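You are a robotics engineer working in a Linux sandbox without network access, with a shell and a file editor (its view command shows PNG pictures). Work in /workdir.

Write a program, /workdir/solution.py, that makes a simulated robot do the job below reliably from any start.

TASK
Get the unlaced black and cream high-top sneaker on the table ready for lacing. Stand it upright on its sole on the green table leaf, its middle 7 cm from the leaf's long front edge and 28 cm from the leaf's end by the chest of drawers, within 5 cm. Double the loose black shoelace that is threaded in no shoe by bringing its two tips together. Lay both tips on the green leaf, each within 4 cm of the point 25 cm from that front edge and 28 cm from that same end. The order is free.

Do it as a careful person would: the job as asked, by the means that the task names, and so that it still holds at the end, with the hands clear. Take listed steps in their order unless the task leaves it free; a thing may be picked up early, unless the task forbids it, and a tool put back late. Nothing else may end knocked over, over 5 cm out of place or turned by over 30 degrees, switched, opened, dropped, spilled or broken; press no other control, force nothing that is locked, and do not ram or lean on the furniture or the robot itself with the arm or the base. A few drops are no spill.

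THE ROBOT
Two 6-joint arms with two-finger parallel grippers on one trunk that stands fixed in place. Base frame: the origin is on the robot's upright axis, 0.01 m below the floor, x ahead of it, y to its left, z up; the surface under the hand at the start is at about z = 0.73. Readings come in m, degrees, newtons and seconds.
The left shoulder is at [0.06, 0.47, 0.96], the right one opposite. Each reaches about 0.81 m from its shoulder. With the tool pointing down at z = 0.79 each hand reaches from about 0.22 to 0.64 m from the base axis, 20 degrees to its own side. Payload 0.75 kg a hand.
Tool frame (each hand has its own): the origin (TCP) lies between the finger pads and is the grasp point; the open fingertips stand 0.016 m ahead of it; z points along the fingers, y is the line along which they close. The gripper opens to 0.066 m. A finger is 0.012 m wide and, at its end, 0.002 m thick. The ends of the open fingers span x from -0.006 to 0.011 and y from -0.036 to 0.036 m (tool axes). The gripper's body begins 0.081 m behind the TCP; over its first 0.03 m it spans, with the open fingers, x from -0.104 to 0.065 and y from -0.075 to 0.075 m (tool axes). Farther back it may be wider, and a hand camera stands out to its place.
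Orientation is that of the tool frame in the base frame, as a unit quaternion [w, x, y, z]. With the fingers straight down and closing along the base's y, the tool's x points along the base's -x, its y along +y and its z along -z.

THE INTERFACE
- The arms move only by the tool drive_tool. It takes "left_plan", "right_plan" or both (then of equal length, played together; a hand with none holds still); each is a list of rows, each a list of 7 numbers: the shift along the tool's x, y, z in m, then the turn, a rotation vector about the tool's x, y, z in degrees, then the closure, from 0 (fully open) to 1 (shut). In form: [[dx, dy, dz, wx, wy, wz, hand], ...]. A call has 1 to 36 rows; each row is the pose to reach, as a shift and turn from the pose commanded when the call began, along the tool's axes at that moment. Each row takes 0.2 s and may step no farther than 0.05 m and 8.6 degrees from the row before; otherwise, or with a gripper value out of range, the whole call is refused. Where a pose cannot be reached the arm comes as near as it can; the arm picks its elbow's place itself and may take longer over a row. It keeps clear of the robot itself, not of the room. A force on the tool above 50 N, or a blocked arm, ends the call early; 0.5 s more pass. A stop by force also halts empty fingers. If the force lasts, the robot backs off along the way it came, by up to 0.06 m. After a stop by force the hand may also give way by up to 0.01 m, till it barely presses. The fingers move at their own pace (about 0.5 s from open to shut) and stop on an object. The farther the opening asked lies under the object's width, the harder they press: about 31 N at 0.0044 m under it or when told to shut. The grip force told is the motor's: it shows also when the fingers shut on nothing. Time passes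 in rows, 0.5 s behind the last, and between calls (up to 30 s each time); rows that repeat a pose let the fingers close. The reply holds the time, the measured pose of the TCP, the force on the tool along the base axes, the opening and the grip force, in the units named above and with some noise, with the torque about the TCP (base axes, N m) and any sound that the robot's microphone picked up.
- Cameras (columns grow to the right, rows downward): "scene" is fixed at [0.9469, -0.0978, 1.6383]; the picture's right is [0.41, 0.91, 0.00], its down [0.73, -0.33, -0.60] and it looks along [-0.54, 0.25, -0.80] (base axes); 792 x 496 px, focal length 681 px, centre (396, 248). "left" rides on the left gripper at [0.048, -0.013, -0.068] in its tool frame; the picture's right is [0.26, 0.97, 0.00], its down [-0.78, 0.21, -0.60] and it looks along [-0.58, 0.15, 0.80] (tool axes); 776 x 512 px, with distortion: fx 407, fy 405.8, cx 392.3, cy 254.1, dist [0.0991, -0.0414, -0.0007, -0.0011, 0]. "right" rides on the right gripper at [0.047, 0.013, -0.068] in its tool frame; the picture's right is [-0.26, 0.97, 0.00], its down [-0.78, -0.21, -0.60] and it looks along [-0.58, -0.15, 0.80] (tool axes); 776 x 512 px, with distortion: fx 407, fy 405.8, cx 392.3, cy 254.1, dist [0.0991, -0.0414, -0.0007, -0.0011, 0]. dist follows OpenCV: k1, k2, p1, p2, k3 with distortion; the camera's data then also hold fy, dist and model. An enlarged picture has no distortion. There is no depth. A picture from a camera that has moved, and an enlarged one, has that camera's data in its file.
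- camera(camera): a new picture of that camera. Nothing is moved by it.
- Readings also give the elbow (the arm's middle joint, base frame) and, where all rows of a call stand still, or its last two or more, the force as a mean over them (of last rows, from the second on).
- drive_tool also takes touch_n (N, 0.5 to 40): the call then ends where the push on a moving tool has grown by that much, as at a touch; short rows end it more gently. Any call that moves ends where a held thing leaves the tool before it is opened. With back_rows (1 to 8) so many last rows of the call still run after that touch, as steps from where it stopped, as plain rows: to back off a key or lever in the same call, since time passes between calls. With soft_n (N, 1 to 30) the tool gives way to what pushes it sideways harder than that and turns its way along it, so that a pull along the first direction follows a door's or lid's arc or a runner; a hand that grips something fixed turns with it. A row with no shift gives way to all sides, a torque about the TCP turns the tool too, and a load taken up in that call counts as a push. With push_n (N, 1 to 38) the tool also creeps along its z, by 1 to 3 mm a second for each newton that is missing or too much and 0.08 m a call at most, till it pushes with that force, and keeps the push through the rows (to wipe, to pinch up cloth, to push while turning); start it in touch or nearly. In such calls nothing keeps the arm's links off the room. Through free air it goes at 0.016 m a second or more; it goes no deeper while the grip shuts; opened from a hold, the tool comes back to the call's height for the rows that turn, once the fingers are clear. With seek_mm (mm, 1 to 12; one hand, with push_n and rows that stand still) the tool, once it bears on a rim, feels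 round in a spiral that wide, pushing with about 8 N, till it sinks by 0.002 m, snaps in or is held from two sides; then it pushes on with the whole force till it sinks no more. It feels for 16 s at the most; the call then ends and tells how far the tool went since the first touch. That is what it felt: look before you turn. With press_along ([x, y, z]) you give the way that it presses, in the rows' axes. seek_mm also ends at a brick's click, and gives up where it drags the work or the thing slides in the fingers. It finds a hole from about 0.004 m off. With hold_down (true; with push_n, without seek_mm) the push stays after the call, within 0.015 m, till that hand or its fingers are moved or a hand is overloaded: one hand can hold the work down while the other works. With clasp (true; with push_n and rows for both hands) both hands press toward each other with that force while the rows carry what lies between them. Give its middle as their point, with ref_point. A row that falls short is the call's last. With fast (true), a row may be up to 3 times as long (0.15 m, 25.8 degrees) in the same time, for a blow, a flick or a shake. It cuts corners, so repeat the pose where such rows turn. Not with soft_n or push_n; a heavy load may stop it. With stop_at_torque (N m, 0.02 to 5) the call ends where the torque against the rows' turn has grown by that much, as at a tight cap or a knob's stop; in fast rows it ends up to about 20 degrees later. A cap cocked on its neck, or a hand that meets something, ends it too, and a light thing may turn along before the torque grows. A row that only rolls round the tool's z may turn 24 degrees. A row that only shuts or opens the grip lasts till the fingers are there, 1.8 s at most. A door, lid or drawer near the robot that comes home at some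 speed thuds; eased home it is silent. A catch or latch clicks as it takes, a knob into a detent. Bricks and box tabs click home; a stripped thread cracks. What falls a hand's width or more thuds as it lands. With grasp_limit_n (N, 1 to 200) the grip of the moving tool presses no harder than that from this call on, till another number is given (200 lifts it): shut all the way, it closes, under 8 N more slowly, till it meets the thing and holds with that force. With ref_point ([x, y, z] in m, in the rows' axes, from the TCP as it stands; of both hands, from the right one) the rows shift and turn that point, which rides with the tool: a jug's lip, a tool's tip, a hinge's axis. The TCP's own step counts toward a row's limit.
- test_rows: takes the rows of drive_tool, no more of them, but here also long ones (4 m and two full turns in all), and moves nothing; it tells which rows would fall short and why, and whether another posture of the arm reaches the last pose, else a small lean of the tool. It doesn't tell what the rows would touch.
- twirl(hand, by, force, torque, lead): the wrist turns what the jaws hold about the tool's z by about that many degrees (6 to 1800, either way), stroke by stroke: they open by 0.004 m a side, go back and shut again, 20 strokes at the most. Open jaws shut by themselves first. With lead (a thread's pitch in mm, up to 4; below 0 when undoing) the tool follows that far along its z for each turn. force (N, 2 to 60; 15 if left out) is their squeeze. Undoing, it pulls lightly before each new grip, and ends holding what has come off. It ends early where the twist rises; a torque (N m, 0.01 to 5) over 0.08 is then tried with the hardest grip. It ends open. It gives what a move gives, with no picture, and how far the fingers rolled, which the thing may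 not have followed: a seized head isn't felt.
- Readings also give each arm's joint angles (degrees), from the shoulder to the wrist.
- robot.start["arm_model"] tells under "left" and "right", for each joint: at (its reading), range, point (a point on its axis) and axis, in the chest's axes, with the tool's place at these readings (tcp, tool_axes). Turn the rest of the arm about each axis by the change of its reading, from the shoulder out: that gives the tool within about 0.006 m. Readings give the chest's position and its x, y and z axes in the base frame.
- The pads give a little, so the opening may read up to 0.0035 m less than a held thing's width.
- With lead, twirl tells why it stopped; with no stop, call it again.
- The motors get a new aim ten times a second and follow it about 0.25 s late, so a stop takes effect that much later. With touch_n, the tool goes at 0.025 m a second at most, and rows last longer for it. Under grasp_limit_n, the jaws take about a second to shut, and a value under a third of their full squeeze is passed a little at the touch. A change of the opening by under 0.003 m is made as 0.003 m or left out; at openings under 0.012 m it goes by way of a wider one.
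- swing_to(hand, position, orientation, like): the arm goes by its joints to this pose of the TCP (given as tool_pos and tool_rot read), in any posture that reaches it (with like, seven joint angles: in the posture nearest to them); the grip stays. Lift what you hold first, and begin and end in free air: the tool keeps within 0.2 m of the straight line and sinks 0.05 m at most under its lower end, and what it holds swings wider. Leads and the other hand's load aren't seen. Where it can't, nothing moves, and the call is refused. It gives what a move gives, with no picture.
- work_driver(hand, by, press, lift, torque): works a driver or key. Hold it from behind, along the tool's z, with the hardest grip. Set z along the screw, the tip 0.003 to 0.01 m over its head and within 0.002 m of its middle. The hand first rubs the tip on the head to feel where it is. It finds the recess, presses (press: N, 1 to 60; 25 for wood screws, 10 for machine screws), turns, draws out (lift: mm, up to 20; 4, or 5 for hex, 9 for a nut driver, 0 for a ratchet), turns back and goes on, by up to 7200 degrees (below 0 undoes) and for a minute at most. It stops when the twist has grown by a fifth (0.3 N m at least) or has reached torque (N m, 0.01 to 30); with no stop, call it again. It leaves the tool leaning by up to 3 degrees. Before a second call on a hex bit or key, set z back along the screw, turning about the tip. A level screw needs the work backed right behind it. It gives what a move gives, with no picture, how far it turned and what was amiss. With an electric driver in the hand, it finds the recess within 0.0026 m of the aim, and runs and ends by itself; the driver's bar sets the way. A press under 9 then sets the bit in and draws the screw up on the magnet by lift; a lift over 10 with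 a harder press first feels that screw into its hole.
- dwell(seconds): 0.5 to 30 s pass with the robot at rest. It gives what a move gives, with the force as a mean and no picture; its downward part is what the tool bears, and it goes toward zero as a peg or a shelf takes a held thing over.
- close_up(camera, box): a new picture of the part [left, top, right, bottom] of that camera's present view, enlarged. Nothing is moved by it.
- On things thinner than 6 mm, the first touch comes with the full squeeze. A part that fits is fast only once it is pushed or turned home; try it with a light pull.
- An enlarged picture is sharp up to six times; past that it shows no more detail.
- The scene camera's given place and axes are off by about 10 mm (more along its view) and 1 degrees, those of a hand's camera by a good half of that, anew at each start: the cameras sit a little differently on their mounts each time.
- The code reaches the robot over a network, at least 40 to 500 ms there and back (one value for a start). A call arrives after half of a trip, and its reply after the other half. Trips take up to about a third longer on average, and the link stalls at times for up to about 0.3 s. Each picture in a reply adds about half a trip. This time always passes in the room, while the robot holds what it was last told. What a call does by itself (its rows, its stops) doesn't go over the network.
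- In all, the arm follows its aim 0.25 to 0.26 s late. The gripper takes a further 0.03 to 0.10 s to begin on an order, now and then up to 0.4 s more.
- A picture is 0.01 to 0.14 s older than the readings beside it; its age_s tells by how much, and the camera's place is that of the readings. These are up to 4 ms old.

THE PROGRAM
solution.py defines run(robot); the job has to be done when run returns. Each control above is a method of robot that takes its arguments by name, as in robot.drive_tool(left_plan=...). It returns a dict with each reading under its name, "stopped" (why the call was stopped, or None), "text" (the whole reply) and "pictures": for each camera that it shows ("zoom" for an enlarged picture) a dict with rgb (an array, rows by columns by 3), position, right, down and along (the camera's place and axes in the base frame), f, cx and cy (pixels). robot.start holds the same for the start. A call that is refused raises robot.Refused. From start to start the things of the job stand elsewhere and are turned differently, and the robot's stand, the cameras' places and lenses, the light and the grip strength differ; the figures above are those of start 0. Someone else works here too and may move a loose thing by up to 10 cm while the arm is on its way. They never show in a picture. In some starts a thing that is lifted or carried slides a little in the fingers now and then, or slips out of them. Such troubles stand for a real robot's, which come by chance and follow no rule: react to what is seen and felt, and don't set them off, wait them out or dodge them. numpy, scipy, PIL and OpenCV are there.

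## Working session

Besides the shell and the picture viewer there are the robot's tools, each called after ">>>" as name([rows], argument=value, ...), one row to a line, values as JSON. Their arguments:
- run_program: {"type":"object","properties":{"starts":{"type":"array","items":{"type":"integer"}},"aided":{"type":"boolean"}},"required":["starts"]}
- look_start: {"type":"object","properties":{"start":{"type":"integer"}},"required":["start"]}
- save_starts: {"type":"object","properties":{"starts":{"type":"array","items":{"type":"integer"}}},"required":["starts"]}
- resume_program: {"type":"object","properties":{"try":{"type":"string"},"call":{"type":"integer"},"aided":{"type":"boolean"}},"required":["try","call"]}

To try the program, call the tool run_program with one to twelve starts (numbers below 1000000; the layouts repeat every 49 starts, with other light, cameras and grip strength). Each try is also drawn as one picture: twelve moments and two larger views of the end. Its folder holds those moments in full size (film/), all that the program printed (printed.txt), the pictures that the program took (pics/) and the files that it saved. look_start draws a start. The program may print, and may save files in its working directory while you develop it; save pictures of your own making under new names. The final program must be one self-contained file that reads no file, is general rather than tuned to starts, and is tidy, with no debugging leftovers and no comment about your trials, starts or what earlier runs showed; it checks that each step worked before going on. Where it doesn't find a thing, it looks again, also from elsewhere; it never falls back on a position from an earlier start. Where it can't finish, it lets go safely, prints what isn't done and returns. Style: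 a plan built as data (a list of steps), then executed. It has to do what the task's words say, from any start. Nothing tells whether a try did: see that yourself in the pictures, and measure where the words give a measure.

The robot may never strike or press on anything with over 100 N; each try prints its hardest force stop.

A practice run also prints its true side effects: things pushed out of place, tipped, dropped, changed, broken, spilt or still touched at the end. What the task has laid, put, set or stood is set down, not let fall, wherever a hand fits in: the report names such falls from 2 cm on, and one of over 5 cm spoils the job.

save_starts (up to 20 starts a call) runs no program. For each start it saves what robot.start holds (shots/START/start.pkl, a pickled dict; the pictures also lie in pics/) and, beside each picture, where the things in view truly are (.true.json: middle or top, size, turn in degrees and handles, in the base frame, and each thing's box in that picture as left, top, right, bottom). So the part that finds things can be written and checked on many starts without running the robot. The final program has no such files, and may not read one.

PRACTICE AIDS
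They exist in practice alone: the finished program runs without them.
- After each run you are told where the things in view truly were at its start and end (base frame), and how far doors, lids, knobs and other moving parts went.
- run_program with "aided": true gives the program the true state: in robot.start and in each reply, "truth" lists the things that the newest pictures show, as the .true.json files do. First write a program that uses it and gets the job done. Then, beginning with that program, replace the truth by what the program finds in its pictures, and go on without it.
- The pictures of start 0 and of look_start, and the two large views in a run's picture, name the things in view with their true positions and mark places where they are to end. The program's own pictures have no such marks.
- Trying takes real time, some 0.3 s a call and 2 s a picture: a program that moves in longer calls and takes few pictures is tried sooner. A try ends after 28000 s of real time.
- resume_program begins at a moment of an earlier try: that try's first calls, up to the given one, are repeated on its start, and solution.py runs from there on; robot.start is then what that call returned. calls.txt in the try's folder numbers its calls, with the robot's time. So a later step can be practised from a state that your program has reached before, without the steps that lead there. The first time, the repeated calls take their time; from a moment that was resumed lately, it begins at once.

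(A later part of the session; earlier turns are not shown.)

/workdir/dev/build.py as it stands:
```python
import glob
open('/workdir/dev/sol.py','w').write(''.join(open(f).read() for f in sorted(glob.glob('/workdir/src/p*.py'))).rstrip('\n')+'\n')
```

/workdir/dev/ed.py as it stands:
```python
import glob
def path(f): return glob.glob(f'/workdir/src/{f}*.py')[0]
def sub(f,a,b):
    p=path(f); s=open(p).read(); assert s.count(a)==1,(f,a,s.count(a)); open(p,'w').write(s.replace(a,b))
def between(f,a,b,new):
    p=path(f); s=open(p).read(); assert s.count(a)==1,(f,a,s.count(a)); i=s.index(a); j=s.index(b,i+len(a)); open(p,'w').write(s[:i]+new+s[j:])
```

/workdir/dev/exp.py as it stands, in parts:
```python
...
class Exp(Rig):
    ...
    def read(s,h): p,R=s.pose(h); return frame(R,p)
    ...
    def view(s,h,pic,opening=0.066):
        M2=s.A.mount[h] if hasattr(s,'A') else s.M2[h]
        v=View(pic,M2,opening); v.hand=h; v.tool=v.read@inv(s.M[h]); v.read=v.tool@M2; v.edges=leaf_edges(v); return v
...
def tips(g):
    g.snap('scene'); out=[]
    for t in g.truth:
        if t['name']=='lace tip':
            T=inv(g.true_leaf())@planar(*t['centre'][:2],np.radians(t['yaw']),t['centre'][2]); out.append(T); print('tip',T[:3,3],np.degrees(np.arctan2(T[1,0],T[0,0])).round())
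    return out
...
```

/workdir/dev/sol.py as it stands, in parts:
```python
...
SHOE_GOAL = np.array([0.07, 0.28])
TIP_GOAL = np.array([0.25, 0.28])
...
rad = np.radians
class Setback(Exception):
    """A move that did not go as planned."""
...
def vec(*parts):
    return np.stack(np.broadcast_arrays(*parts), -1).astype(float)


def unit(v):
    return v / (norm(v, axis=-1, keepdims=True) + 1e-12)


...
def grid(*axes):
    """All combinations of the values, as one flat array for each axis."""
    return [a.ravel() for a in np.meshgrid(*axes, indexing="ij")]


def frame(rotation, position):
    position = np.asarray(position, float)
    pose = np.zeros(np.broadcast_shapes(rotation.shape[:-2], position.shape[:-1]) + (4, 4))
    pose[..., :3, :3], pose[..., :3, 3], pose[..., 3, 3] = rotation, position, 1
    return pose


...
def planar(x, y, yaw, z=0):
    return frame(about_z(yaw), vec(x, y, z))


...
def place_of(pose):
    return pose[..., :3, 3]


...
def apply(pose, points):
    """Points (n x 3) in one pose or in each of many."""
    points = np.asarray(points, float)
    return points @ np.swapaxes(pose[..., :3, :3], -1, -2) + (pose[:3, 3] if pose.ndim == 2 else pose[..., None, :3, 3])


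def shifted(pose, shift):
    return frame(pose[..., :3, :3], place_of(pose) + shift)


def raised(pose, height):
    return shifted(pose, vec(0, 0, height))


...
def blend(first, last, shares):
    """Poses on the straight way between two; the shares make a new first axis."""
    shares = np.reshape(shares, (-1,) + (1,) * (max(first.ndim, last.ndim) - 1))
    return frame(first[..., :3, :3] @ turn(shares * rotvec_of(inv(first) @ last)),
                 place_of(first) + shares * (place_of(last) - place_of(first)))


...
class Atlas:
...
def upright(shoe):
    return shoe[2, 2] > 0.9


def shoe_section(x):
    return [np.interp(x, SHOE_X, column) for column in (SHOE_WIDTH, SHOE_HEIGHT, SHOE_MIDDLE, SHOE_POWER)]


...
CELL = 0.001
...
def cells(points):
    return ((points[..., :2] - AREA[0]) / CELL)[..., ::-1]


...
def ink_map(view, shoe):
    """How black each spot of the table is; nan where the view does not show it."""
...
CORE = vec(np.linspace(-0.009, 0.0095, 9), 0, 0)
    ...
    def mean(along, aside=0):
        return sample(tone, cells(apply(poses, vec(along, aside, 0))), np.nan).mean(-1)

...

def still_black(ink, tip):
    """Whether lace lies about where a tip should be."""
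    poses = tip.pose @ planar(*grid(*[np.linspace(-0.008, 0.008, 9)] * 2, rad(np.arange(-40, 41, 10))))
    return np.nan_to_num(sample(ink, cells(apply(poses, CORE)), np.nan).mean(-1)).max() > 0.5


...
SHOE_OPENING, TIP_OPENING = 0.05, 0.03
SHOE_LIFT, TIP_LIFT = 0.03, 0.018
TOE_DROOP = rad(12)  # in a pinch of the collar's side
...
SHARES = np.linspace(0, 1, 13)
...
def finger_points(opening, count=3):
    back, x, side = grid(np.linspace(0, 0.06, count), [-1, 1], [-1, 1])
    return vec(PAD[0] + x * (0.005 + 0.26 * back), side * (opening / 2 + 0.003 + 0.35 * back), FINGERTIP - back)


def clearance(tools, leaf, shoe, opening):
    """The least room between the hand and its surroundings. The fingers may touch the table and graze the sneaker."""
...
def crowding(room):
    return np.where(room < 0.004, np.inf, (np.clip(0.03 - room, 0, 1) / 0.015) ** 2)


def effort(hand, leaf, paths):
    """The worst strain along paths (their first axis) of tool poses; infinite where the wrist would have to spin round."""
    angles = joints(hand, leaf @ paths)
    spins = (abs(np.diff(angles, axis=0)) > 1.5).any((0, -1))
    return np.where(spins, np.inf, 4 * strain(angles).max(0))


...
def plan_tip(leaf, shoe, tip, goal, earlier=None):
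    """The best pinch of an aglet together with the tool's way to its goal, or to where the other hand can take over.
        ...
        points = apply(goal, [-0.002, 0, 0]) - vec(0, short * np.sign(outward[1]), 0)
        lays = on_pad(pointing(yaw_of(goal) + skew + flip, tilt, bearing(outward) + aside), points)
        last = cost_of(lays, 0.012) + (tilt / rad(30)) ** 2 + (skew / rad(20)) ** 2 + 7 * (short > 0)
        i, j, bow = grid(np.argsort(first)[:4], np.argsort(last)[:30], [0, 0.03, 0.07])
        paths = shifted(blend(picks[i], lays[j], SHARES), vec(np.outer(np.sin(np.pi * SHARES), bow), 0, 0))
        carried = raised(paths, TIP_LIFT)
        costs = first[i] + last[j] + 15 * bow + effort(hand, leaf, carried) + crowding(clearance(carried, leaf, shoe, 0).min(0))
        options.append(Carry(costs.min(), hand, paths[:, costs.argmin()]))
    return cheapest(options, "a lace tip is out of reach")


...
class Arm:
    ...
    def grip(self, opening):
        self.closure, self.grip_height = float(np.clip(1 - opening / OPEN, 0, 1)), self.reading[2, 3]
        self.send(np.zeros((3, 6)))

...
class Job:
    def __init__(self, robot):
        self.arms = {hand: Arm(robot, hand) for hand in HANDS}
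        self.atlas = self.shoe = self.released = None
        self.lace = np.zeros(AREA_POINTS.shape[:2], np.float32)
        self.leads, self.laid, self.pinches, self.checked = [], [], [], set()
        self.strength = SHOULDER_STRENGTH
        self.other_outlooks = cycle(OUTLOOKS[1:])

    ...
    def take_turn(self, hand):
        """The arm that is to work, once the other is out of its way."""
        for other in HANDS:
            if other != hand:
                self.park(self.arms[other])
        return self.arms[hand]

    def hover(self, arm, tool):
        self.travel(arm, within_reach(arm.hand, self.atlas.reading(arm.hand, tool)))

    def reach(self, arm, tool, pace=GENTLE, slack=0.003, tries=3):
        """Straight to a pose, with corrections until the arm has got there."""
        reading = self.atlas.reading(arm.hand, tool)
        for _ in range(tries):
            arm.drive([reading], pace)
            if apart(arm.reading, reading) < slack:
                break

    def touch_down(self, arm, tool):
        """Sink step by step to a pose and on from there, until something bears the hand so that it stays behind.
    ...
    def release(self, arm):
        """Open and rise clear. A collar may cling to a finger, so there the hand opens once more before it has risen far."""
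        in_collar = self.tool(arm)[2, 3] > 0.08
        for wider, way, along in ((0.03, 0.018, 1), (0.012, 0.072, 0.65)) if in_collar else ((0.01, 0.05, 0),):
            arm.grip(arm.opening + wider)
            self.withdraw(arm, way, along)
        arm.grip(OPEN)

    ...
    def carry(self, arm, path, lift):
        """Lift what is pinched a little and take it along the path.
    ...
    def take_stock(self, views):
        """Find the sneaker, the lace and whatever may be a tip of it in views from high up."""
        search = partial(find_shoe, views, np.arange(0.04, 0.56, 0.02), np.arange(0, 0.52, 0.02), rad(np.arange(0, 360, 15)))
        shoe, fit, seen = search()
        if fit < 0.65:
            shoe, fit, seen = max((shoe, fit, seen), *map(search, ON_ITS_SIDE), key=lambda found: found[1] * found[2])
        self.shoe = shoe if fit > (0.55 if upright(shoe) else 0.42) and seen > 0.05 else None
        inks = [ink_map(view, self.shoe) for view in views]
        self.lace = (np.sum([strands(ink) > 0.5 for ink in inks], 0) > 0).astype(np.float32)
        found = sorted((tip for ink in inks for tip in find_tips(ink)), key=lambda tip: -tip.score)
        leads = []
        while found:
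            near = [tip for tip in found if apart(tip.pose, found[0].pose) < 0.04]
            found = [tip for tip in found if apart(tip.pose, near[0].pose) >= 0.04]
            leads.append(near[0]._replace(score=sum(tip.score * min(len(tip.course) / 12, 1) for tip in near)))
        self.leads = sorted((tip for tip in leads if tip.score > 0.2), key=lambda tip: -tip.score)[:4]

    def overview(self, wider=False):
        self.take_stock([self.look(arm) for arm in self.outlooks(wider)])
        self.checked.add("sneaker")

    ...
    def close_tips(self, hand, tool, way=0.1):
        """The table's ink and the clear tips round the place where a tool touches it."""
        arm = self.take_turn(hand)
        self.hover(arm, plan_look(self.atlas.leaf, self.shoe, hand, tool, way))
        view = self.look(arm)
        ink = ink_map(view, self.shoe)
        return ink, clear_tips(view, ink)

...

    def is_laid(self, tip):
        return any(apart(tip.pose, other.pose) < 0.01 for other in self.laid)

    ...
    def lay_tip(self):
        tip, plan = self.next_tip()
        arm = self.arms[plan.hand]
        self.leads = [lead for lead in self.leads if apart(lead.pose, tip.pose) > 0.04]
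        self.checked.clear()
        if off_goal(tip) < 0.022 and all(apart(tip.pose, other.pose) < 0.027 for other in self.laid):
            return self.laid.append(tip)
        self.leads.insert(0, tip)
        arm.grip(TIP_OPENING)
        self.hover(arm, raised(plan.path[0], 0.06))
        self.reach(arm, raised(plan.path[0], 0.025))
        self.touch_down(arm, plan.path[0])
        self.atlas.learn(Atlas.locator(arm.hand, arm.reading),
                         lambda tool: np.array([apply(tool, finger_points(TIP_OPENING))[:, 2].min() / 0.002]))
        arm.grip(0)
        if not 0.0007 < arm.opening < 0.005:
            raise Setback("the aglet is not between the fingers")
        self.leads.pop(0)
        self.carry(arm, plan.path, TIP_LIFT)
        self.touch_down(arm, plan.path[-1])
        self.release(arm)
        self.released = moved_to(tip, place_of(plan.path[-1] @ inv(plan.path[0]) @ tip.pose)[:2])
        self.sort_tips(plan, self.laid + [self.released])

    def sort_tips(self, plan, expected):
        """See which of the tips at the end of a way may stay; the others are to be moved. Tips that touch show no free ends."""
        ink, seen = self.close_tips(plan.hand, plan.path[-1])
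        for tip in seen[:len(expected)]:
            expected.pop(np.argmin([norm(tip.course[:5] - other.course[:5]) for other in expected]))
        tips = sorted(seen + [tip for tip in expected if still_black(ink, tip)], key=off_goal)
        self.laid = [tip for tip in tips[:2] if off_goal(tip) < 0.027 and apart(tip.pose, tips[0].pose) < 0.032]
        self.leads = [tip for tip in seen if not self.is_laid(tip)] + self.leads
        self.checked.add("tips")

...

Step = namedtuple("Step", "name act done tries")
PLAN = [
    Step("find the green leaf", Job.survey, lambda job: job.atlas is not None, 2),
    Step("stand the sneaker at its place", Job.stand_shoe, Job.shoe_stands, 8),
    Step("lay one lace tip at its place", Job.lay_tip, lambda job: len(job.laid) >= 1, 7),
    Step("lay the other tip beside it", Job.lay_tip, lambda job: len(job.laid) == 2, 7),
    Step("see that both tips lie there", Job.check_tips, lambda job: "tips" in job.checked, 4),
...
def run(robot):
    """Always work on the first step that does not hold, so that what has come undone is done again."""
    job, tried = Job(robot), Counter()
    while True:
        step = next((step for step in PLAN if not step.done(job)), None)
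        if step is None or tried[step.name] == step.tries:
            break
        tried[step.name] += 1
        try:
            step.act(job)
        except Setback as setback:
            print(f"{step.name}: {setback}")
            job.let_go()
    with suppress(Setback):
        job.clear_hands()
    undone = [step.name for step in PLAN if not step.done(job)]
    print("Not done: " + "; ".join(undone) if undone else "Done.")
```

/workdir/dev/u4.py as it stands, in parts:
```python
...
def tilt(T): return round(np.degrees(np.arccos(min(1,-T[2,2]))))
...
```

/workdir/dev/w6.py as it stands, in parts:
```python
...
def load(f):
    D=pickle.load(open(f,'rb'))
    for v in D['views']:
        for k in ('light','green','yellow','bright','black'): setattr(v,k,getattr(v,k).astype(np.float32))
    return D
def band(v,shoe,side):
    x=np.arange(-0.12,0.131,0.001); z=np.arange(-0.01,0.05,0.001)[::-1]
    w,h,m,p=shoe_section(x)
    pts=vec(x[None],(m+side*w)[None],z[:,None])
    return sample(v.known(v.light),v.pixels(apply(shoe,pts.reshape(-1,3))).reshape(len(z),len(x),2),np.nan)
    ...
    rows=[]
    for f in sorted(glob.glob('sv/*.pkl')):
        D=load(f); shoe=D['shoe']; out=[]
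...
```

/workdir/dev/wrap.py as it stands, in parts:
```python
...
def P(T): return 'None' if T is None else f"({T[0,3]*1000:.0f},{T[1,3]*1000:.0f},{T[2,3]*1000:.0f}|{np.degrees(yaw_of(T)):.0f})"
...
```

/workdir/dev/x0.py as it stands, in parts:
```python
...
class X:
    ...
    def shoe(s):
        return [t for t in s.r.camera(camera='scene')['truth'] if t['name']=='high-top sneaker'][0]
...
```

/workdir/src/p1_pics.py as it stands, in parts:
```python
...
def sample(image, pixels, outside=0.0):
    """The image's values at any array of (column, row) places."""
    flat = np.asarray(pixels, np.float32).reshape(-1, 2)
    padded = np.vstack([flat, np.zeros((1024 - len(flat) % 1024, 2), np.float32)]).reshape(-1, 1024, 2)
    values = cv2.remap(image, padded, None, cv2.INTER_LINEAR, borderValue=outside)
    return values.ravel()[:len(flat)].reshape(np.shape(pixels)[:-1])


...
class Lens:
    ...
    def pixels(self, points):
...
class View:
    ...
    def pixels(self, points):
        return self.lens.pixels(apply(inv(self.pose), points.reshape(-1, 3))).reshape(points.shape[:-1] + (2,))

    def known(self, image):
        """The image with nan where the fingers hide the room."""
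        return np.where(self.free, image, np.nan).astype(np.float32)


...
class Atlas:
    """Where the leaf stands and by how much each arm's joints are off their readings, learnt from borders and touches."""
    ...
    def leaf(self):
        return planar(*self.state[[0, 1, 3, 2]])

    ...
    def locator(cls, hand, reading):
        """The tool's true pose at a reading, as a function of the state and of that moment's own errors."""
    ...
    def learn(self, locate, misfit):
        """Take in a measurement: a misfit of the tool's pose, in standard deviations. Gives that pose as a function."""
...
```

View /workdir/dev/out/a.png

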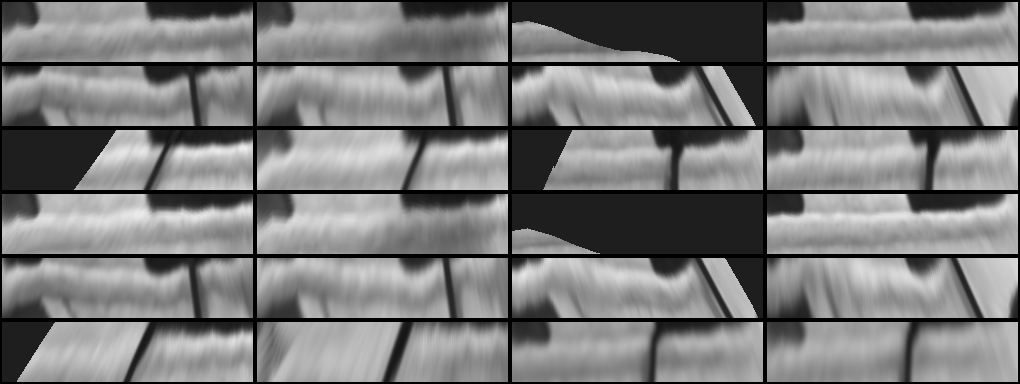

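```bash
cd /workdir/dev; export OMP_NUM_THREADS=1; cat > w7.py <<'E'
from w6 import *
def crossing(view, shoe, side):
    x, z = np.meshgrid(np.arange(-0.11, 0.135, CELL), np.arange(0.008, 0.026, CELL))
    width, _, middle, _ = shoe_section(x)
    pts=vec(x, middle + side * width, z)
    tone = np.log(sample(view.known(view.light), view.pixels(apply(shoe, pts)), np.nan) + 0.1)
    if apply(inv(shoe),place_of(view.pose))[1]*side<0.06: return 0,0
    wall = cv2.morphologyEx(np.nan_to_num(tone,nan=-9), cv2.MORPH_CLOSE, np.ones((1, 21), np.uint8))
    dark = np.where(wall>np.log(1.4),np.nan_to_num(wall-tone),0)
    d = cv2.dilate(dark,np.ones((1,17),np.uint8)).min(0)
    return d.max(), x[0,d.argmax()]
rows=[]; done=set()
for f in sorted(glob.glob('sv/*.pkl')):
    s=int(f.split('start')[1][:-4]); D=load(f); shoe=D['shoe']
    c=np.array([[crossing(v,shoe,side) for v in D['views']] for side in (-1,1)])
    if c[...,0].max()>0.25: print(f[3:6],s,s%49,c[...,0].round(1).tolist(),[round(x*1000) for a,x in c.reshape(-1,2) if a>0.25])
    if (s%49 in (7,14,6,42,43,48,16,15,39) or c[...,0].max()>0.25 and s%49 not in (27,28,40)) and s%49 not in done:
        done.add(s%49); side=np.sign(-shoe[0,1])
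        im=np.clip(np.hstack([np.pad(np.nan_to_num(band(v,shoe,side),nan=0.5),2) for v in D['views']])*60,0,255).astype(np.uint8)
        cv2.putText(im,str(s%49),(3,20),0,0.6,255,2); rows.append(im)
cv2.imwrite('out/a.png',np.vstack(rows))
E
python3 w7.py
```

```text
025 3 3 [[0.0, 0.0, 0.0, 0.0], [0.1, 0.2, 0.4, 0.4]] [123, 124]
025 32 32 [[0.3, 0.0, 0.2, 0.2], [0.0, 0.0, 0.0, 0.0]] [82]
025 45 45 [[0.0, 0.0, 0.0, 0.0], [0.1, 0.2, 0.1, 0.3]] [-110]
025 7 7 [[0.0, 0.2, 0.1, 0.3], [0.0, 0.0, 0.0, 0.0]] [112]
026 11 11 [[0.0, 0.0, 0.1, 0.3], [0.1, 0.3, 0.0, 0.0]] [82, 82]
026 13 13 [[0.0, 0.0, 0.0, 0.0], [0.1, 0.1, 0.5, 0.3]] [125, 126]
026 14 14 [[0.1, 0.3, 0.0, 0.0], [0.0, 0.0, 0.0, 0.0]] [84]
026 32 32 [[0.3, 0.0, 0.1, 0.2], [0.0, 0.0, 0.0, 0.0]] [81]
026 5 5 [[0.0, 0.0, 0.2, 0.5], [0.1, 0.2, 0.0, 0.0]] [82]
026 8 8 [[0.0, 0.0, 0.0, 0.0], [0.2, 0.3, 0.1, 0.3]] [82, -110]
028 16 16 [[0.1, 0.5, 0.0, 0.0], [0.0, 0.0, 0.1, 0.1]] [-61]
028 20 20 [[0.0, 0.0, 0.0, 0.0], [0.0, 0.1, 0.3, 0.6]] [82, -110]
028 26 26 [[0.1, 0.1, 0.0, 0.5], [0.0, 0.0, 0.0, 0.0]] [126]
028 27 27 [[1.0, 1.1, 1.1, 1.3], [0.0, 0.0, 0.0, 0.0]] [64, 64, 80, 77]
028 32 32 [[0.3, 0.0, 0.2, 0.2], [0.0, 0.0, 0.0, 0.0]] [82]
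029 16 16 [[0.5, 0.4, 0.0, 0.0], [0.0, 0.0, 0.1, 0.1]] [-62, -61]
029 37 37 [[0.0, 0.7, 0.0, 0.1], [0.0, 0.0, 0.0, 0.0]] [126]
029 40 40 [[0.0, 0.0, 0.0, 0.0], [1.2, 1.2, 1.1, 1.2]] [32, 32, 34, 34]
029 42 42 [[0.0, 0.0, 0.0, 0.0], [0.1, 0.1, 0.3, 0.9]] [113, 112]
029 44 44 [[0.0, 0.0, 0.0, 0.0], [0.1, 0.1, 0.3, 0.5]] [125, 124]
030 10006 10 [[0.1, 0.3, 0.3, 0.3], [0.0, 0.0, 0.0, 0.0]] [82, 125, 126]
030 37 37 [[0.0, 0.7, 0.0, 0.1], [0.0, 0.0, 0.0, 0.0]] [126]
030 7010 3 [[0.0, 0.0, 0.0, 0.0], [0.1, 0.2, 0.1, 0.4]] [120]
031 19608 8 [[0.0, 0.0, 0.0, 0.0], [0.2, 0.2, 0.1, 0.4]] [-110]
031 39213 13 [[0.0, 0.0, 0.0, 0.0], [0.1, 0.1, 0.4, 0.4]] [125, 126]
031 53918 18 [[0.0, 0.0, 0.0, 0.0], [0.2, 0.7, 0.1, 0.1]] [-110]
040 27 27 [[1.1, 1.1, 1.2, 1.3], [0.0, 0.0, 0.0, 0.0]] [65, 65, 79, 76]
040 37 37 [[0.0, 0.5, 0.0, 0.1], [0.0, 0.0, 0.0, 0.0]] [126]
040 83570 25 [[0.0, 0.0, 0.0, 0.0], [0.2, 0.2, 0.1, 0.3]] [122]
040 88520 26 [[0.1, 0.1, 0.1, 0.4], [0.0, 0.0, 0.0, 0.0]] [126]
040 93471 28 [[0.0, 0.0, 0.0, 0.0], [1.5, 1.7, 1.1, 1.1]] [10, 12, 12, 13]
040 98421 29 [[0.0, 0.0, 0.0, 0.0], [0.0, 0.4, 0.0, 0.1]] [126]
```

View /workdir/dev/out/a.png

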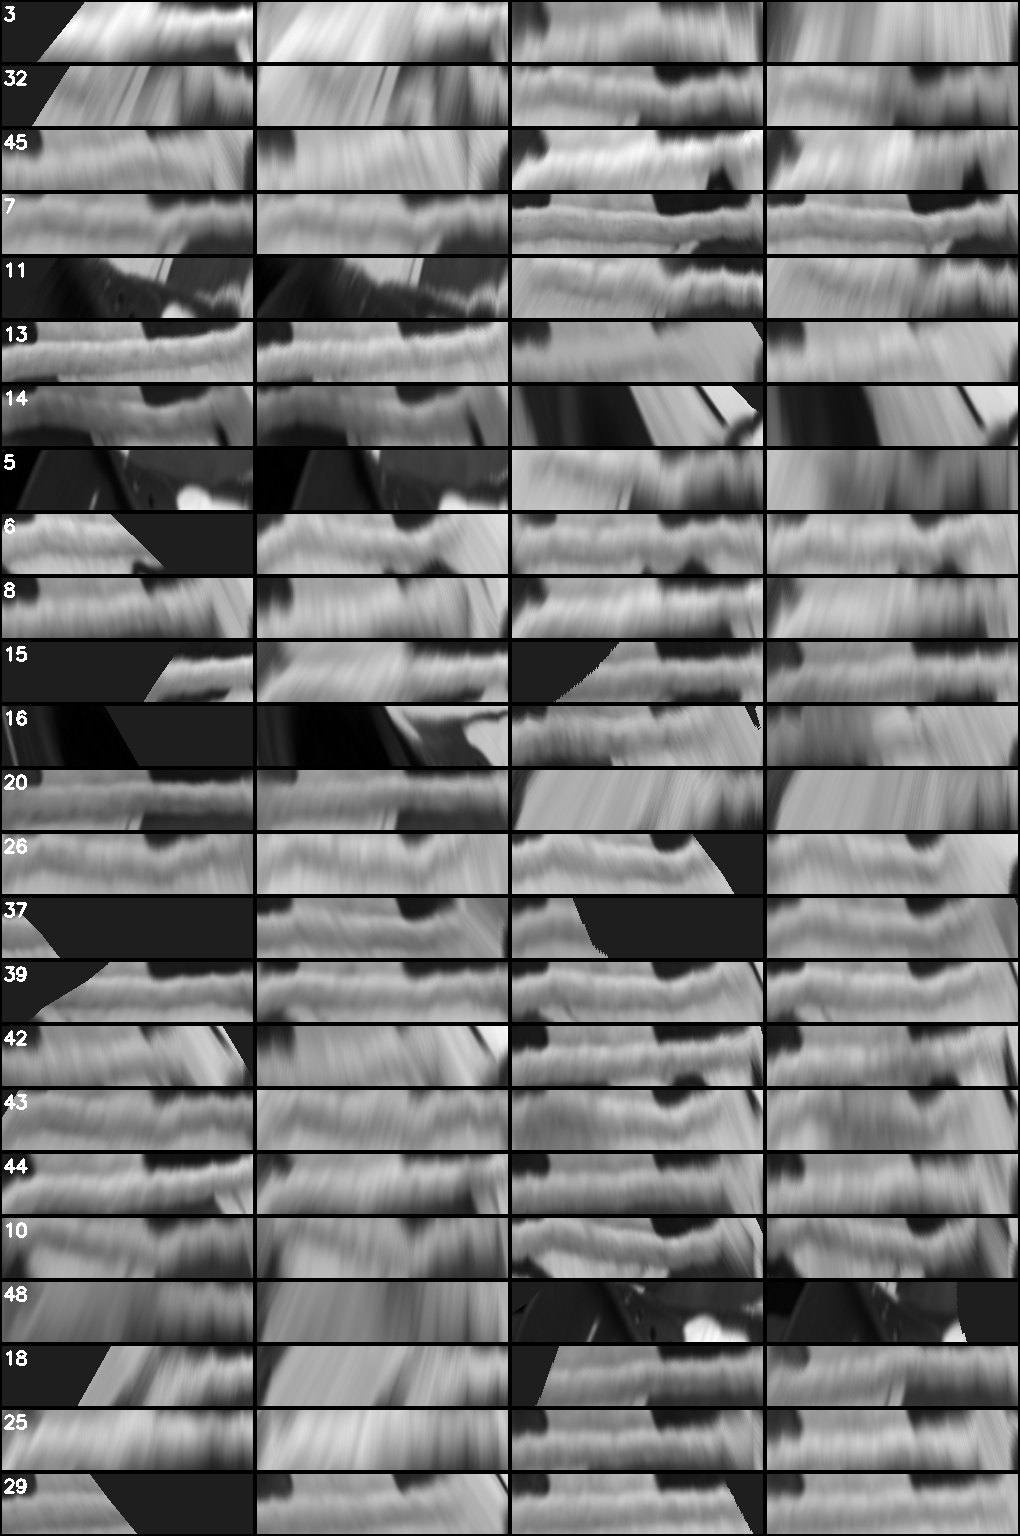

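```bash
cd /workdir/dev; export OMP_NUM_THREADS=1; PYTHONPATH=. python3 - <<'E'
from ed import *
sub('p4','SHOE_LIFT, TIP_LIFT = 0.03, 0.018','SHOE_LIFT, TIP_LIFT = 0.026, 0.018')
sub('p3','''def still_black(ink, tip):
    """Whether lace lies about where a tip should be."""
    poses = tip.pose @ planar(*grid(*[np.linspace(-0.008, 0.008, 9)] * 2, rad(np.arange(-40, 41, 10))))
    return np.nan_to_num(sample(ink, cells(apply(poses, CORE)), np.nan).mean(-1)).max() > 0.5
''','''def lace_near(ink, pose, along, aside, turned):
    """The pose of a piece of lace that lies within these bounds of a pose, or None."""
    poses = pose @ planar(*grid(np.linspace(-along, along, 9), np.arange(-aside, aside, 0.0019), np.linspace(-turned, turned, 9)))
    scores = np.nan_to_num(sample(ink, cells(apply(poses, CORE)), np.nan).mean(-1))
    return poses[scores.argmax()] if scores.max() > 0.5 else None


def find_drape(views, shoe):
    """Where lace that hangs across the cream side of the sole comes down on the table, or None."""
    x, z = np.meshgrid(np.arange(-0.06, 0.115, CELL), np.arange(0.008, 0.026, CELL))
    width, _, middle, _ = shoe_section(x)
    for side in (-1, 1):
        votes = np.zeros(x.shape[1])
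        for view in (view for view in views if side * apply(inv(shoe), place_of(view.pose))[1] > 0.06):
            light = sample(view.known(view.light), view.pixels(apply(shoe, vec(x, middle + side * width, z))), np.nan)
            sole = cv2.morphologyEx(np.nan_to_num(light), cv2.MORPH_CLOSE, np.ones((1, 21), np.uint8))
            votes += cv2.dilate(((sole > 1.4) & (light < 0.45 * sole)).astype(np.uint8), np.ones((1, 25), np.uint8)).min(0)
        if votes.max() >= 2:
            return shoe @ planar(np.average(x[0], weights=votes), side * 0.085, side * np.pi / 2)
    return None
''')
sub('p6',"if still_black(ink, tip)], key=off_goal)","if lace_near(ink, tip.pose, 0.008, 0.008, rad(40)) is not None]\n        tips.sort(key=off_goal)")
sub('p6',"tips = sorted(seen + [tip for","tips = seen + [tip for")
sub('p6',"self.atlas = self.shoe = self.released = None","self.atlas = self.shoe = self.drape = self.released = None")
sub('p6','''        inks = [ink_map(view, self.shoe) for view in views]
''','''        self.drape = None if self.shoe is None or not upright(shoe) else find_drape(views, shoe)
        inks = [ink_map(view, self.shoe) for view in views]
''')
sub('p6','''        arm.grip(TIP_OPENING)
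        self.hover(arm, raised(plan.path[0], 0.06))
        self.reach(arm, raised(plan.path[0], 0.025))
        self.touch_down(arm, plan.path[0])
        self.atlas.learn(Atlas.locator(arm.hand, arm.reading),
                         lambda tool: np.array([apply(tool, finger_points(TIP_OPENING))[:, 2].min() / 0.002]))
        arm.grip(0)
        if not 0.0007 < arm.opening < 0.005:
            raise Setback("the aglet is not between the fingers")
''','''        self.pinch_up(arm, plan.path[0], 0.005)
''')
sub('p6','''    def is_laid(self, tip):
''','''    def pinch_up(self, arm, tool, widest):
        arm.grip(TIP_OPENING)
        self.hover(arm, raised(tool, 0.06))
        self.reach(arm, raised(tool, 0.025))
        self.touch_down(arm, tool)
        self.atlas.learn(Atlas.locator(arm.hand, arm.reading),
                         lambda pose: np.array([apply(pose, finger_points(TIP_OPENING))[:, 2].min() / 0.002]))
        arm.grip(0)
        if not 0.0007 < arm.opening < widest:
            raise Setback("the lace is not between the fingers")

    def free_shoe(self):
        """Pinch the lace beside the sneaker, draw it off over the toe, and bring it back toward the middle of the leaf."""
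        def plan_from(spot):
            way = 0.28 - apply(inv(self.shoe), place_of(spot))[0]
            return plan_tip(self.atlas.leaf, self.shoe, spot, shifted(spot, way * self.shoe[:3, 0]))

        plan = plan_from(self.drape)
        spot = lace_near(self.close_tips(plan.hand, plan.path[0])[0], self.drape, 0.002, 0.06, rad(60))
        if spot is not None:
            plan = plan_from(spot)
            arm, back = self.take_turn(plan.hand), shifted(plan.path[0], 0.04 * (self.drape[:3, 0] - self.shoe[:3, 0]))
            self.pinch_up(arm, plan.path[0], 0.01)
            self.carry(arm, np.array([*plan.path, *blend(plan.path[-1], back, SHARES[3::3])]), TIP_LIFT)
            self.touch_down(arm, back)
            self.release(arm)
        self.overview()

    def is_laid(self, tip):
''')
sub('p6','''Step = namedtuple("Step", "name act done tries")''','''Step = namedtuple("Step", "name act done tries vital", defaults=[True])''')
sub('p6','''    Step("stand the sneaker at its''','''    Step("draw the lace off the sneaker", Job.free_shoe, lambda job: job.drape is None or bool(job.laid), 3, vital=False),
    Step("stand the sneaker at its''')
sub('p6','''for step in PLAN if not step.done(job)), None)''','''for step in PLAN if not step.done(job) and (step.vital or tried[step.name] < step.tries)), None)''')
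E
python3 build.py; cat > w8.py <<'E'
from w6 import *
for f in sorted(glob.glob('sv/*.pkl')):
    D=load(f); shoe=D['shoe']; d=find_drape(D['views'],shoe)
    if d is not None:
        print(f,P(shoe),P(d))
        for v in D['views'][::2]:
            spot=lace_near(ink_map(v,shoe),d,0.002,0.06,rad(60))
            for sp in (d,spot):
                if sp is None: print('none'); continue
                way = 0.28 - apply(inv(shoe), place_of(sp))[0]
                try: p=plan_tip(D['leaf'],shoe,sp,shifted(sp,way*shoe[:3,0])); back=shifted(p.path[0], 0.04 * (d[:3, 0] - shoe[:3, 0])); print('  ',P(sp),p.hand,round(p.cost,1),tilt(p.path[0]),P(p.path[-1]),tilt(p.path[-1]),'back',P(back),clearance(back,D['leaf'],shoe,0.012).round(3),effort(p.hand,D['leaf'],back[None]).round(1))
                except Setback as e: print('  ',P(sp),e)
E
python3 w8.py
```

```text
sv/028_start27.pkl (359,204,0|-72) (301,105,0|-162)
   (301,105,0|-162) right 6.0 16 (356,-87,17|-175) 42 back (251,131,18|-162) 0.004 0.0
   (304,102,0|-162) right 6.3 24 (358,-85,16|-139) 42 back (252,127,18|-162) 0.016 0.0
   (301,105,0|-162) right 6.0 16 (356,-87,17|-175) 42 back (251,131,18|-162) 0.004 0.0
   (306,96,0|-162) right 6.2 16 (358,-85,16|-139) 42 back (256,122,18|-162) 0.003 0.0
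sv/029_start40.pkl (390,199,0|91) (305,238,0|-179)
   (305,238,0|-179) left 6.4 40 (305,477,16|-179) 0 back (260,201,17|151) 0.022 2.3
   (306,208,0|-149) a lace tip is out of reach
   (305,238,0|-179) left 6.4 40 (305,477,16|-179) 0 back (260,201,17|151) 0.022 2.3
   (304,210,0|-134) a lace tip is out of reach
sv/040_start27.pkl (358,204,0|-72) (301,105,0|-162)
   (301,105,0|-162) right 6.0 16 (356,-87,17|-175) 42 back (251,131,18|-162) 0.004 0.0
   (301,98,0|-162) right 5.8 16 (354,-88,17|-175) 42 back (251,124,18|-162) 0.005 0.0
   (301,105,0|-162) right 6.0 16 (356,-87,17|-175) 42 back (251,131,18|-162) 0.004 0.0
   (306,94,0|-162) right 6.2 16 (358,-85,16|-139) 42 back (257,120,18|-162) 0.004 0.0
sv/040_start93471.pkl (384,211,0|103) (297,210,0|-167)
   (297,210,0|-167) left 6.1 40 (241,465,16|-167) 0 back (261,165,17|163) 0.022 inf
   (305,174,0|-107) left 17.8 35 (236,463,16|73) 0 back (270,132,17|110) 0.024 inf
   (297,210,0|-167) left 6.1 40 (241,465,16|-167) 0 back (261,165,17|163) 0.022 inf
   (304,178,0|-107) left 16.4 35 (235,463,16|73) 0 back (269,135,17|110) 0.025 inf
```

```bash
cd /workdir/dev; export OMP_NUM_THREADS=1; PYTHONPATH=. python3 - <<'E'
from ed import *
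s=open('/workdir/src/p4_plan.py').read().rstrip('\n')
s+='''


def plan_stripping(leaf, shoe, spot):
    """A pinch of the lace beside the sneaker, with the tool's way past the toe, back again and on toward the leaf's middle."""
    way = 0.28 - apply(inv(shoe), place_of(spot))[0]
    out = plan_tip(leaf, shoe, spot, shifted(spot, way * shoe[:3, 0]))
    ends = shifted(out.path[0], 0.08 * np.outer(SHARES, unit(np.r_[(SHOE_GOAL + TIP_GOAL) / 2, 0] - place_of(spot))))
    costs = effort(out.hand, leaf, ends[None]) + crowding(clearance(ends, leaf, shoe, 0.012)) - 3 * SHARES
    return out._replace(path=np.array([*out.path, *out.path[-4::-3], ends[costs.argmin()]]))


'''
open('/workdir/src/p4_plan.py','w').write(s)
s=open('/workdir/src/p6_job.py').read()
a=s.index('    def free_shoe'); b=s.index('    def is_laid')
s=s[:a]+'''    def free_shoe(self):
        plan = plan_stripping(self.atlas.leaf, self.shoe, self.drape)
        lace = lace_near(self.close_tips(plan.hand, plan.path[0])[0], self.drape, 0.002, 0.06, rad(60))
        if lace is not None:
            plan = plan_stripping(self.atlas.leaf, self.shoe, frame(self.drape[:3, :3], place_of(lace)))
            arm = self.take_turn(plan.hand)
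            self.pinch_up(arm, plan.path[0], 0.01)
            self.put_down(arm, plan.path)
        self.overview()

'''+s[b:]
open('/workdir/src/p6_job.py','w').write(s)
sub('p6','''        self.carry(arm, plan.path, TIP_LIFT)
        self.touch_down(arm, plan.path[-1])
        self.release(arm)
''','''        self.put_down(arm, plan.path)
''')
sub('p6','''    def free_shoe(self):
''','''    def put_down(self, arm, path):
        self.carry(arm, path, TIP_LIFT)
        self.touch_down(arm, path[-1])
        self.release(arm)

    def free_shoe(self):
''')
sub('p3','side * 0.085','side * 0.08')
sub('p4','"a lace tip is out of reach"','"the lace is out of reach"')
E
python3 build.py; grep -n "GOAL =" sol.py; cat > w8.py <<'E'
from w6 import *
for f in ['sv/028_start27.pkl','sv/029_start40.pkl','sv/040_start93471.pkl']:
    D=load(f); shoe=D['shoe']; d=find_drape(D['views'],shoe)
    print(f,P(shoe),P(d))
    for sp in [d]+[lace_near(ink_map(v,shoe),d,0.002,0.06,rad(60)) for v in D['views'][::2]]:
        if sp is None: print('none'); continue
        try: p=plan_stripping(D['leaf'],shoe,frame(d[:3,:3],place_of(sp))); print('  ',P(sp),p.hand,round(p.cost,1),P(p.path[0]),tilt(p.path[0]),P(p.path[12]),'back',P(p.path[-1]),clearance(p.path[0],D['leaf'],shoe,0.03).round(3))
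        except Setback as e: print('  ',P(sp),e)
E
python3 w8.py
```

```text
19:SHOE_GOAL = np.array([0.07, 0.28])
20:TIP_GOAL = np.array([0.25, 0.28])
sv/028_start27.pkl (359,204,0|-72) (306,107,0|-162)
   (306,107,0|-162) right 6.5 (304,106,18|-162) 24 (361,-84,16|-139) back (253,167,18|-162) 0.017
   (309,103,0|-147) right 6.7 (307,102,18|-162) 24 (363,-84,16|-139) back (256,164,18|-162) 0.017
   (309,97,0|-162) right 6.5 (307,96,18|-162) 24 (361,-84,16|-139) back (265,148,18|-162) 0.017
sv/029_start40.pkl (390,199,0|91) (310,238,0|-179)
   (310,238,0|-179) left 6.9 (305,242,17|151) 40 (310,478,16|-179) back (228,263,17|151) 0.022
   (308,210,0|-134) left 14.8 (305,217,17|163) 42 (308,477,16|-179) back (275,231,17|163) 0.013
   (308,214,0|-134) left 12.2 (304,220,17|157) 41 (308,477,16|-179) back (231,252,17|157) 0.018
sv/040_start93471.pkl (384,211,0|103) (301,211,0|-167)
   (301,211,0|-167) left 6.3 (296,214,17|163) 40 (246,466,16|-167) back (224,249,17|163) 0.02
   (310,185,0|-122) left 11.0 (304,190,17|169) 41 (246,467,17|-166) back (237,232,17|169) 0.016
   (306,184,0|-107) left 10.5 (301,189,17|169) 41 (244,466,16|-167) back (234,233,17|169) 0.016
```

>>> run_program(starts=[27,93471,40,102927,107828,112740,88520], aided=true)

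```text
start 27: the program ran to its end; ended at 541 s after 289 calls; force stops 0; side effects: none; picture: runs/041_start27/film.png
truly, at the start (base frame, m): high-top sneaker middle [0.54, -0.025, 0.799], turned -74.0 degrees; table front leaf top [0.351, 0.378, 0.723], turned -93.0 degrees; lace tip middle [0.425, 0.328, 0.725], turned -73.0 degrees; lace tip middle [0.424, -0.172, 0.725], turned -64.0 degrees; left-foot high-top tongue middle [0.541, -0.029, 0.812], turned to -0.6 degrees (shut -14.0, open 5.0); brass wire brush middle [0.632, 0.384, 0.737], turned 8.0 degrees; brass wire brush middle [0.635, 0.365, 0.728], turned 5.0 degrees; scrubbing brush middle [0.634, 0.426, 0.741], turned 6.0 degrees; steel wire brush middle [0.635, 0.4, 0.728], turned 7.0 degrees; toothbrush middle [0.613, 0.474, 0.762], turned 7.0 degrees; shoelace middle [0.625, 0.126, 0.734]; plastic tub middle [0.641, 0.511, 0.746], turned -89.0 degrees
truly, at the end (base frame, m): high-top sneaker middle [0.246, 0.063, 0.799], turned 94.0 degrees; table front leaf top [0.351, 0.378, 0.723], turned -93.0 degrees; lace tip middle [0.425, 0.075, 0.725], turned -62.0 degrees; lace tip middle [0.435, 0.068, 0.725], turned 58.0 degrees
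truly, parts that move: left-foot high-top tongue turns from -14 (shut) to 5 (open) degrees: -0.6 at the start, -1.9 to -0.6 on the way, -1.9 at the end
draw the lace off the sneaker: the lace is not between the f
draw the lace off the sneaker: the lace is not between the f
draw the lace off the sneaker: the lace is not between the f
Done.

start 93471: the program ran to its end; ended at 464 s after 281 calls; force stops 0; side effects: none; picture: runs/041_start93471/film.png
truly, at the start (base frame, m): high-top sneaker middle [0.561, -0.023, 0.796], turned 108.0 degrees; table front leaf top [0.294, 0.339, 0.72], turned -85.0 degrees; lace tip middle [0.41, 0.232, 0.722], turned -28.0 degrees; lace tip middle [0.496, -0.179, 0.722], turned 11.0 degrees; left-foot high-top tongue middle [0.559, -0.019, 0.809], turned to -0.6 degrees (shut -14.0, open 5.0); shoelace middle [0.63, 0.147, 0.729]; brass wire brush middle [0.577, 0.367, 0.725], turned 13.0 degrees; brass wire brush middle [0.571, 0.385, 0.734], turned 16.0 degrees; steel wire brush middle [0.572, 0.401, 0.725], turned 15.0 degrees; shoe wax tin middle [0.725, 0.081, 0.729], turned -75.0 degrees; scrubbing brush middle [0.567, 0.427, 0.738], turned 14.0 degrees; tin lid middle [0.729, -0.002, 0.726], turned -85.0 degrees; toothbrush middle [0.54, 0.472, 0.759], turned 15.0 degrees; tin lid middle [0.766, -0.136, 0.735], turned -105.0 degrees; shoe wax tin middle [0.766, -0.136, 0.729], turned -105.0 degrees
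truly, at the end (base frame, m): high-top sneaker middle [0.266, 0.014, 0.796], turned 91.0 degrees; table front leaf top [0.294, 0.339, 0.72], turned -85.0 degrees; lace tip middle [0.423, 0.046, 0.724], turned -39.0 degrees; lace tip middle [0.436, 0.025, 0.722], turned -166.0 degrees
truly, parts that move: left-foot high-top tongue turns from -14 (shut) to 5 (open) degrees: -0.6 at the start, -2 to -0.6 on the way, -1.5 at the end; small spray bottle trigger turns from 0 (shut) to 20 (open) degrees: -0 at the start, -0 to -0 on the way, -0 at the end
draw the lace off the sneaker: the lace is not between the f
draw the lace off the sneaker: the lace is not between the f
Done.

start 40: the program ran to its end; ended at 385 s after 218 calls; force stops 0; side effects: none; picture: runs/041_start40/film.png
truly, at the start (base frame, m): high-top sneaker middle [0.589, -0.099, 0.795], turned 88.0 degrees; table front leaf top [0.372, 0.313, 0.72], turned -93.0 degrees; lace tip middle [0.44, 0.094, 0.721], turned 28.0 degrees; lace tip middle [0.41, -0.164, 0.721], turned 128.0 degrees; left-foot high-top tongue middle [0.59, -0.095, 0.808], turned to -0.6 degrees (shut -14.0, open 5.0)
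truly, at the end (base frame, m): high-top sneaker middle [0.269, -0.001, 0.795], turned -97.0 degrees; table front leaf top [0.372, 0.313, 0.72], turned -93.0 degrees; lace tip middle [0.467, 0.0, 0.721], turned 124.0 degrees; lace tip middle [0.449, 0.0, 0.721], turned -128.0 degrees
truly, parts that move: left-foot high-top tongue turns from -14 (shut) to 5 (open) degrees: -0.6 at the start, -2.1 to -0.6 on the way, -2.1 at the end; small spray bottle trigger turns from 0 (shut) to 20 (open) degrees: -0 at the start, -0 to -0 on the way, -0 at the end
draw the lace off the sneaker: the lace is out of reach
draw the lace off the sneaker: the lace is out of reach
draw the lace off the sneaker: the lace is out of reach
Done.

start 102927: the program ran to its end; ended at 551 s after 286 calls; force stops 0; side effects: none; picture: runs/041_start102927/film.png
truly, at the start (base frame, m): high-top sneaker middle [0.54, -0.025, 0.799], turned -74.0 degrees; table front leaf top [0.351, 0.378, 0.723], turned -93.0 degrees; lace tip middle [0.422, -0.173, 0.725], turned -68.0 degrees; left-foot high-top tongue middle [0.541, -0.029, 0.812], turned to -0.6 degrees (shut -14.0, open 5.0); brass wire brush middle [0.632, 0.384, 0.737], turned 8.0 degrees; brass wire brush middle [0.635, 0.365, 0.728], turned 5.0 degrees; scrubbing brush middle [0.633, 0.426, 0.741], turned 6.0 degrees; steel wire brush middle [0.635, 0.4, 0.728], turned 7.0 degrees; toothbrush middle [0.613, 0.474, 0.762], turned 7.0 degrees; shoelace middle [0.625, 0.126, 0.734]; plastic tub middle [0.64, 0.511, 0.746], turned -89.0 degrees; shoe wax tin middle [0.741, 0.061, 0.732], turned -83.0 degrees; plastic tub middle [0.818, 0.397, 0.746], turned -88.0 degrees
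truly, at the end (base frame, m): high-top sneaker middle [0.268, 0.062, 0.799], turned 87.0 degrees; table front leaf top [0.351, 0.378, 0.723], turned -93.0 degrees; lace tip middle [0.452, 0.068, 0.725], turned -59.0 degrees; lace tip middle [0.43, 0.072, 0.725], turned 75.0 degrees
truly, parts that move: left-foot high-top tongue turns from -14 (shut) to 5 (open) degrees: -0.6 at the start, -1.5 to -0.6 on the way, -1.5 at the end
draw the lace off the sneaker: the lace is not between the f
draw the lace off the sneaker: the lace is not between the f
draw the lace off the sneaker: the lace is not between the f
Done.

start 107828: the program ran to its end; ended at 808 s after 422 calls; force stops 1, the hardest at 50 N; side effects: none; picture: runs/041_start107828/film.png
truly, at the start (base frame, m): high-top sneaker middle [0.561, -0.023, 0.796], turned 108.0 degrees; table front leaf top [0.294, 0.339, 0.72], turned -85.0 degrees; lace tip middle [0.405, 0.226, 0.722], turned -45.0 degrees; lace tip middle [0.496, -0.179, 0.722], turned 10.0 degrees; left-foot high-top tongue middle [0.559, -0.019, 0.809], turned to -0.6 degrees (shut -14.0, open 5.0); brass wire brush middle [0.571, 0.385, 0.734], turned 16.0 degrees; shoelace middle [0.63, 0.147, 0.729]; brass wire brush middle [0.577, 0.367, 0.725], turned 13.0 degrees; steel wire brush middle [0.572, 0.401, 0.725], turned 15.0 degrees; scrubbing brush middle [0.567, 0.427, 0.738], turned 14.0 degrees; toothbrush middle [0.54, 0.472, 0.759], turned 15.0 degrees; plastic tub middle [0.561, 0.512, 0.743], turned -81.0 degrees; shoe wax tin middle [0.725, 0.081, 0.729], turned -75.0 degrees
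truly, at the end (base frame, m): high-top sneaker middle [0.249, 0.008, 0.797], turned 95.0 degrees; table front leaf top [0.294, 0.339, 0.72], turned -85.0 degrees; lace tip middle [0.433, 0.052, 0.722], turned -47.0 degrees; lace tip middle [0.423, 0.032, 0.722], turned 115.0 degrees
truly, parts that move: left-foot high-top tongue turns from -14 (shut) to 5 (open) degrees: -0.6 at the start, -2.6 to -0.6 on the way, -2.6 at the end; small spray bottle trigger turns from 0 (shut) to 20 (open) degrees: -0 at the start, -0 to -0 on the way, -0 at the end
draw the lace off the sneaker: the lace is not between the f
draw the lace off the sneaker: the lace is not between the f
draw the lace off the sneaker: the lace is not between the f
lay one lace tip at its place: the lace is not between the f
lay one lace tip at its place: the lace is not between the f
lay the other tip beside it: the lace is not between the fin
lay the other tip beside it: the left hand was stopped: stop
Done.

start 112740: the program ran to its end; ended at 717 s after 352 calls; force stops 0; side effects: none; picture: runs/041_start112740/film.png
truly, at the start (base frame, m): high-top sneaker middle [0.589, -0.099, 0.795], turned 88.0 degrees; table front leaf top [0.372, 0.313, 0.72], turned -93.0 degrees; lace tip middle [0.441, 0.093, 0.721], turned 25.0 degrees; lace tip middle [0.409, -0.165, 0.721], turned 130.0 degrees; left-foot high-top tongue middle [0.59, -0.095, 0.808], turned to -0.6 degrees (shut -14.0, open 5.0); shoelace middle [0.645, 0.063, 0.728]; tin lid middle [0.753, -0.087, 0.725], turned -93.0 degrees; tin lid middle [0.77, -0.225, 0.734], turned -113.0 degrees
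truly, at the end (base frame, m): high-top sneaker middle [0.267, -0.005, 0.795], turned 90.0 degrees; table front leaf top [0.372, 0.313, 0.72], turned -93.0 degrees; lace tip middle [0.456, 0.011, 0.721], turned 124.0 degrees; lace tip middle [0.458, -0.012, 0.722], turned -105.0 degrees
truly, parts that move: left-foot high-top tongue turns from -14 (shut) to 5 (open) degrees: -0.6 at the start, -3 to -0.6 on the way, -3 at the end
draw the lace off the sneaker: the lace is out of reach
draw the lace off the sneaker: the lace is out of reach
draw the lace off the sneaker: the lace is out of reach
stand the sneaker at its place: it slid in the fingers
Done.

start 88520: the program ran to its end; ended at 388 s after 237 calls; force stops 0; side effects: none; picture: runs/041_start88520/film.png
truly, at the start (base frame, m): high-top sneaker middle [0.527, -0.1, 0.797], turned -86.0 degrees; table front leaf top [0.301, 0.321, 0.721], turned -89.0 degrees; lace tip middle [0.453, 0.303, 0.723], turned 138.0 degrees; lace tip middle [0.332, -0.179, 0.723], turned -91.0 degrees; left-foot high-top tongue middle [0.528, -0.103, 0.81], turned to -0.6 degrees (shut -14.0, open 5.0); shoelace middle [0.596, 0.116, 0.723]; brass wire brush middle [0.581, 0.346, 0.735], turned 12.0 degrees; brass wire brush middle [0.585, 0.328, 0.726], turned 9.0 degrees; steel wire brush middle [0.583, 0.363, 0.726], turned 11.0 degrees; scrubbing brush middle [0.58, 0.389, 0.739], turned 10.0 degrees; toothbrush middle [0.557, 0.435, 0.76], turned 11.0 degrees; plastic tub middle [0.581, 0.473, 0.744], turned -85.0 degrees; shoe wax tin middle [0.712, 0.032, 0.73], turned -79.0 degrees
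truly, at the end (base frame, m): high-top sneaker middle [0.247, 0.007, 0.797], turned -83.0 degrees; table front leaf top [0.301, 0.321, 0.721], turned -89.0 degrees; lace tip middle [0.406, 0.024, 0.723], turned -131.0 degrees; lace tip middle [0.398, 0.001, 0.723], turned -179.0 degrees
truly, parts that move: left-foot high-top tongue turns from -14 (shut) to 5 (open) degrees: -0.6 at the start, -2 to -0.6 on the way, -2 at the end
Done.
```

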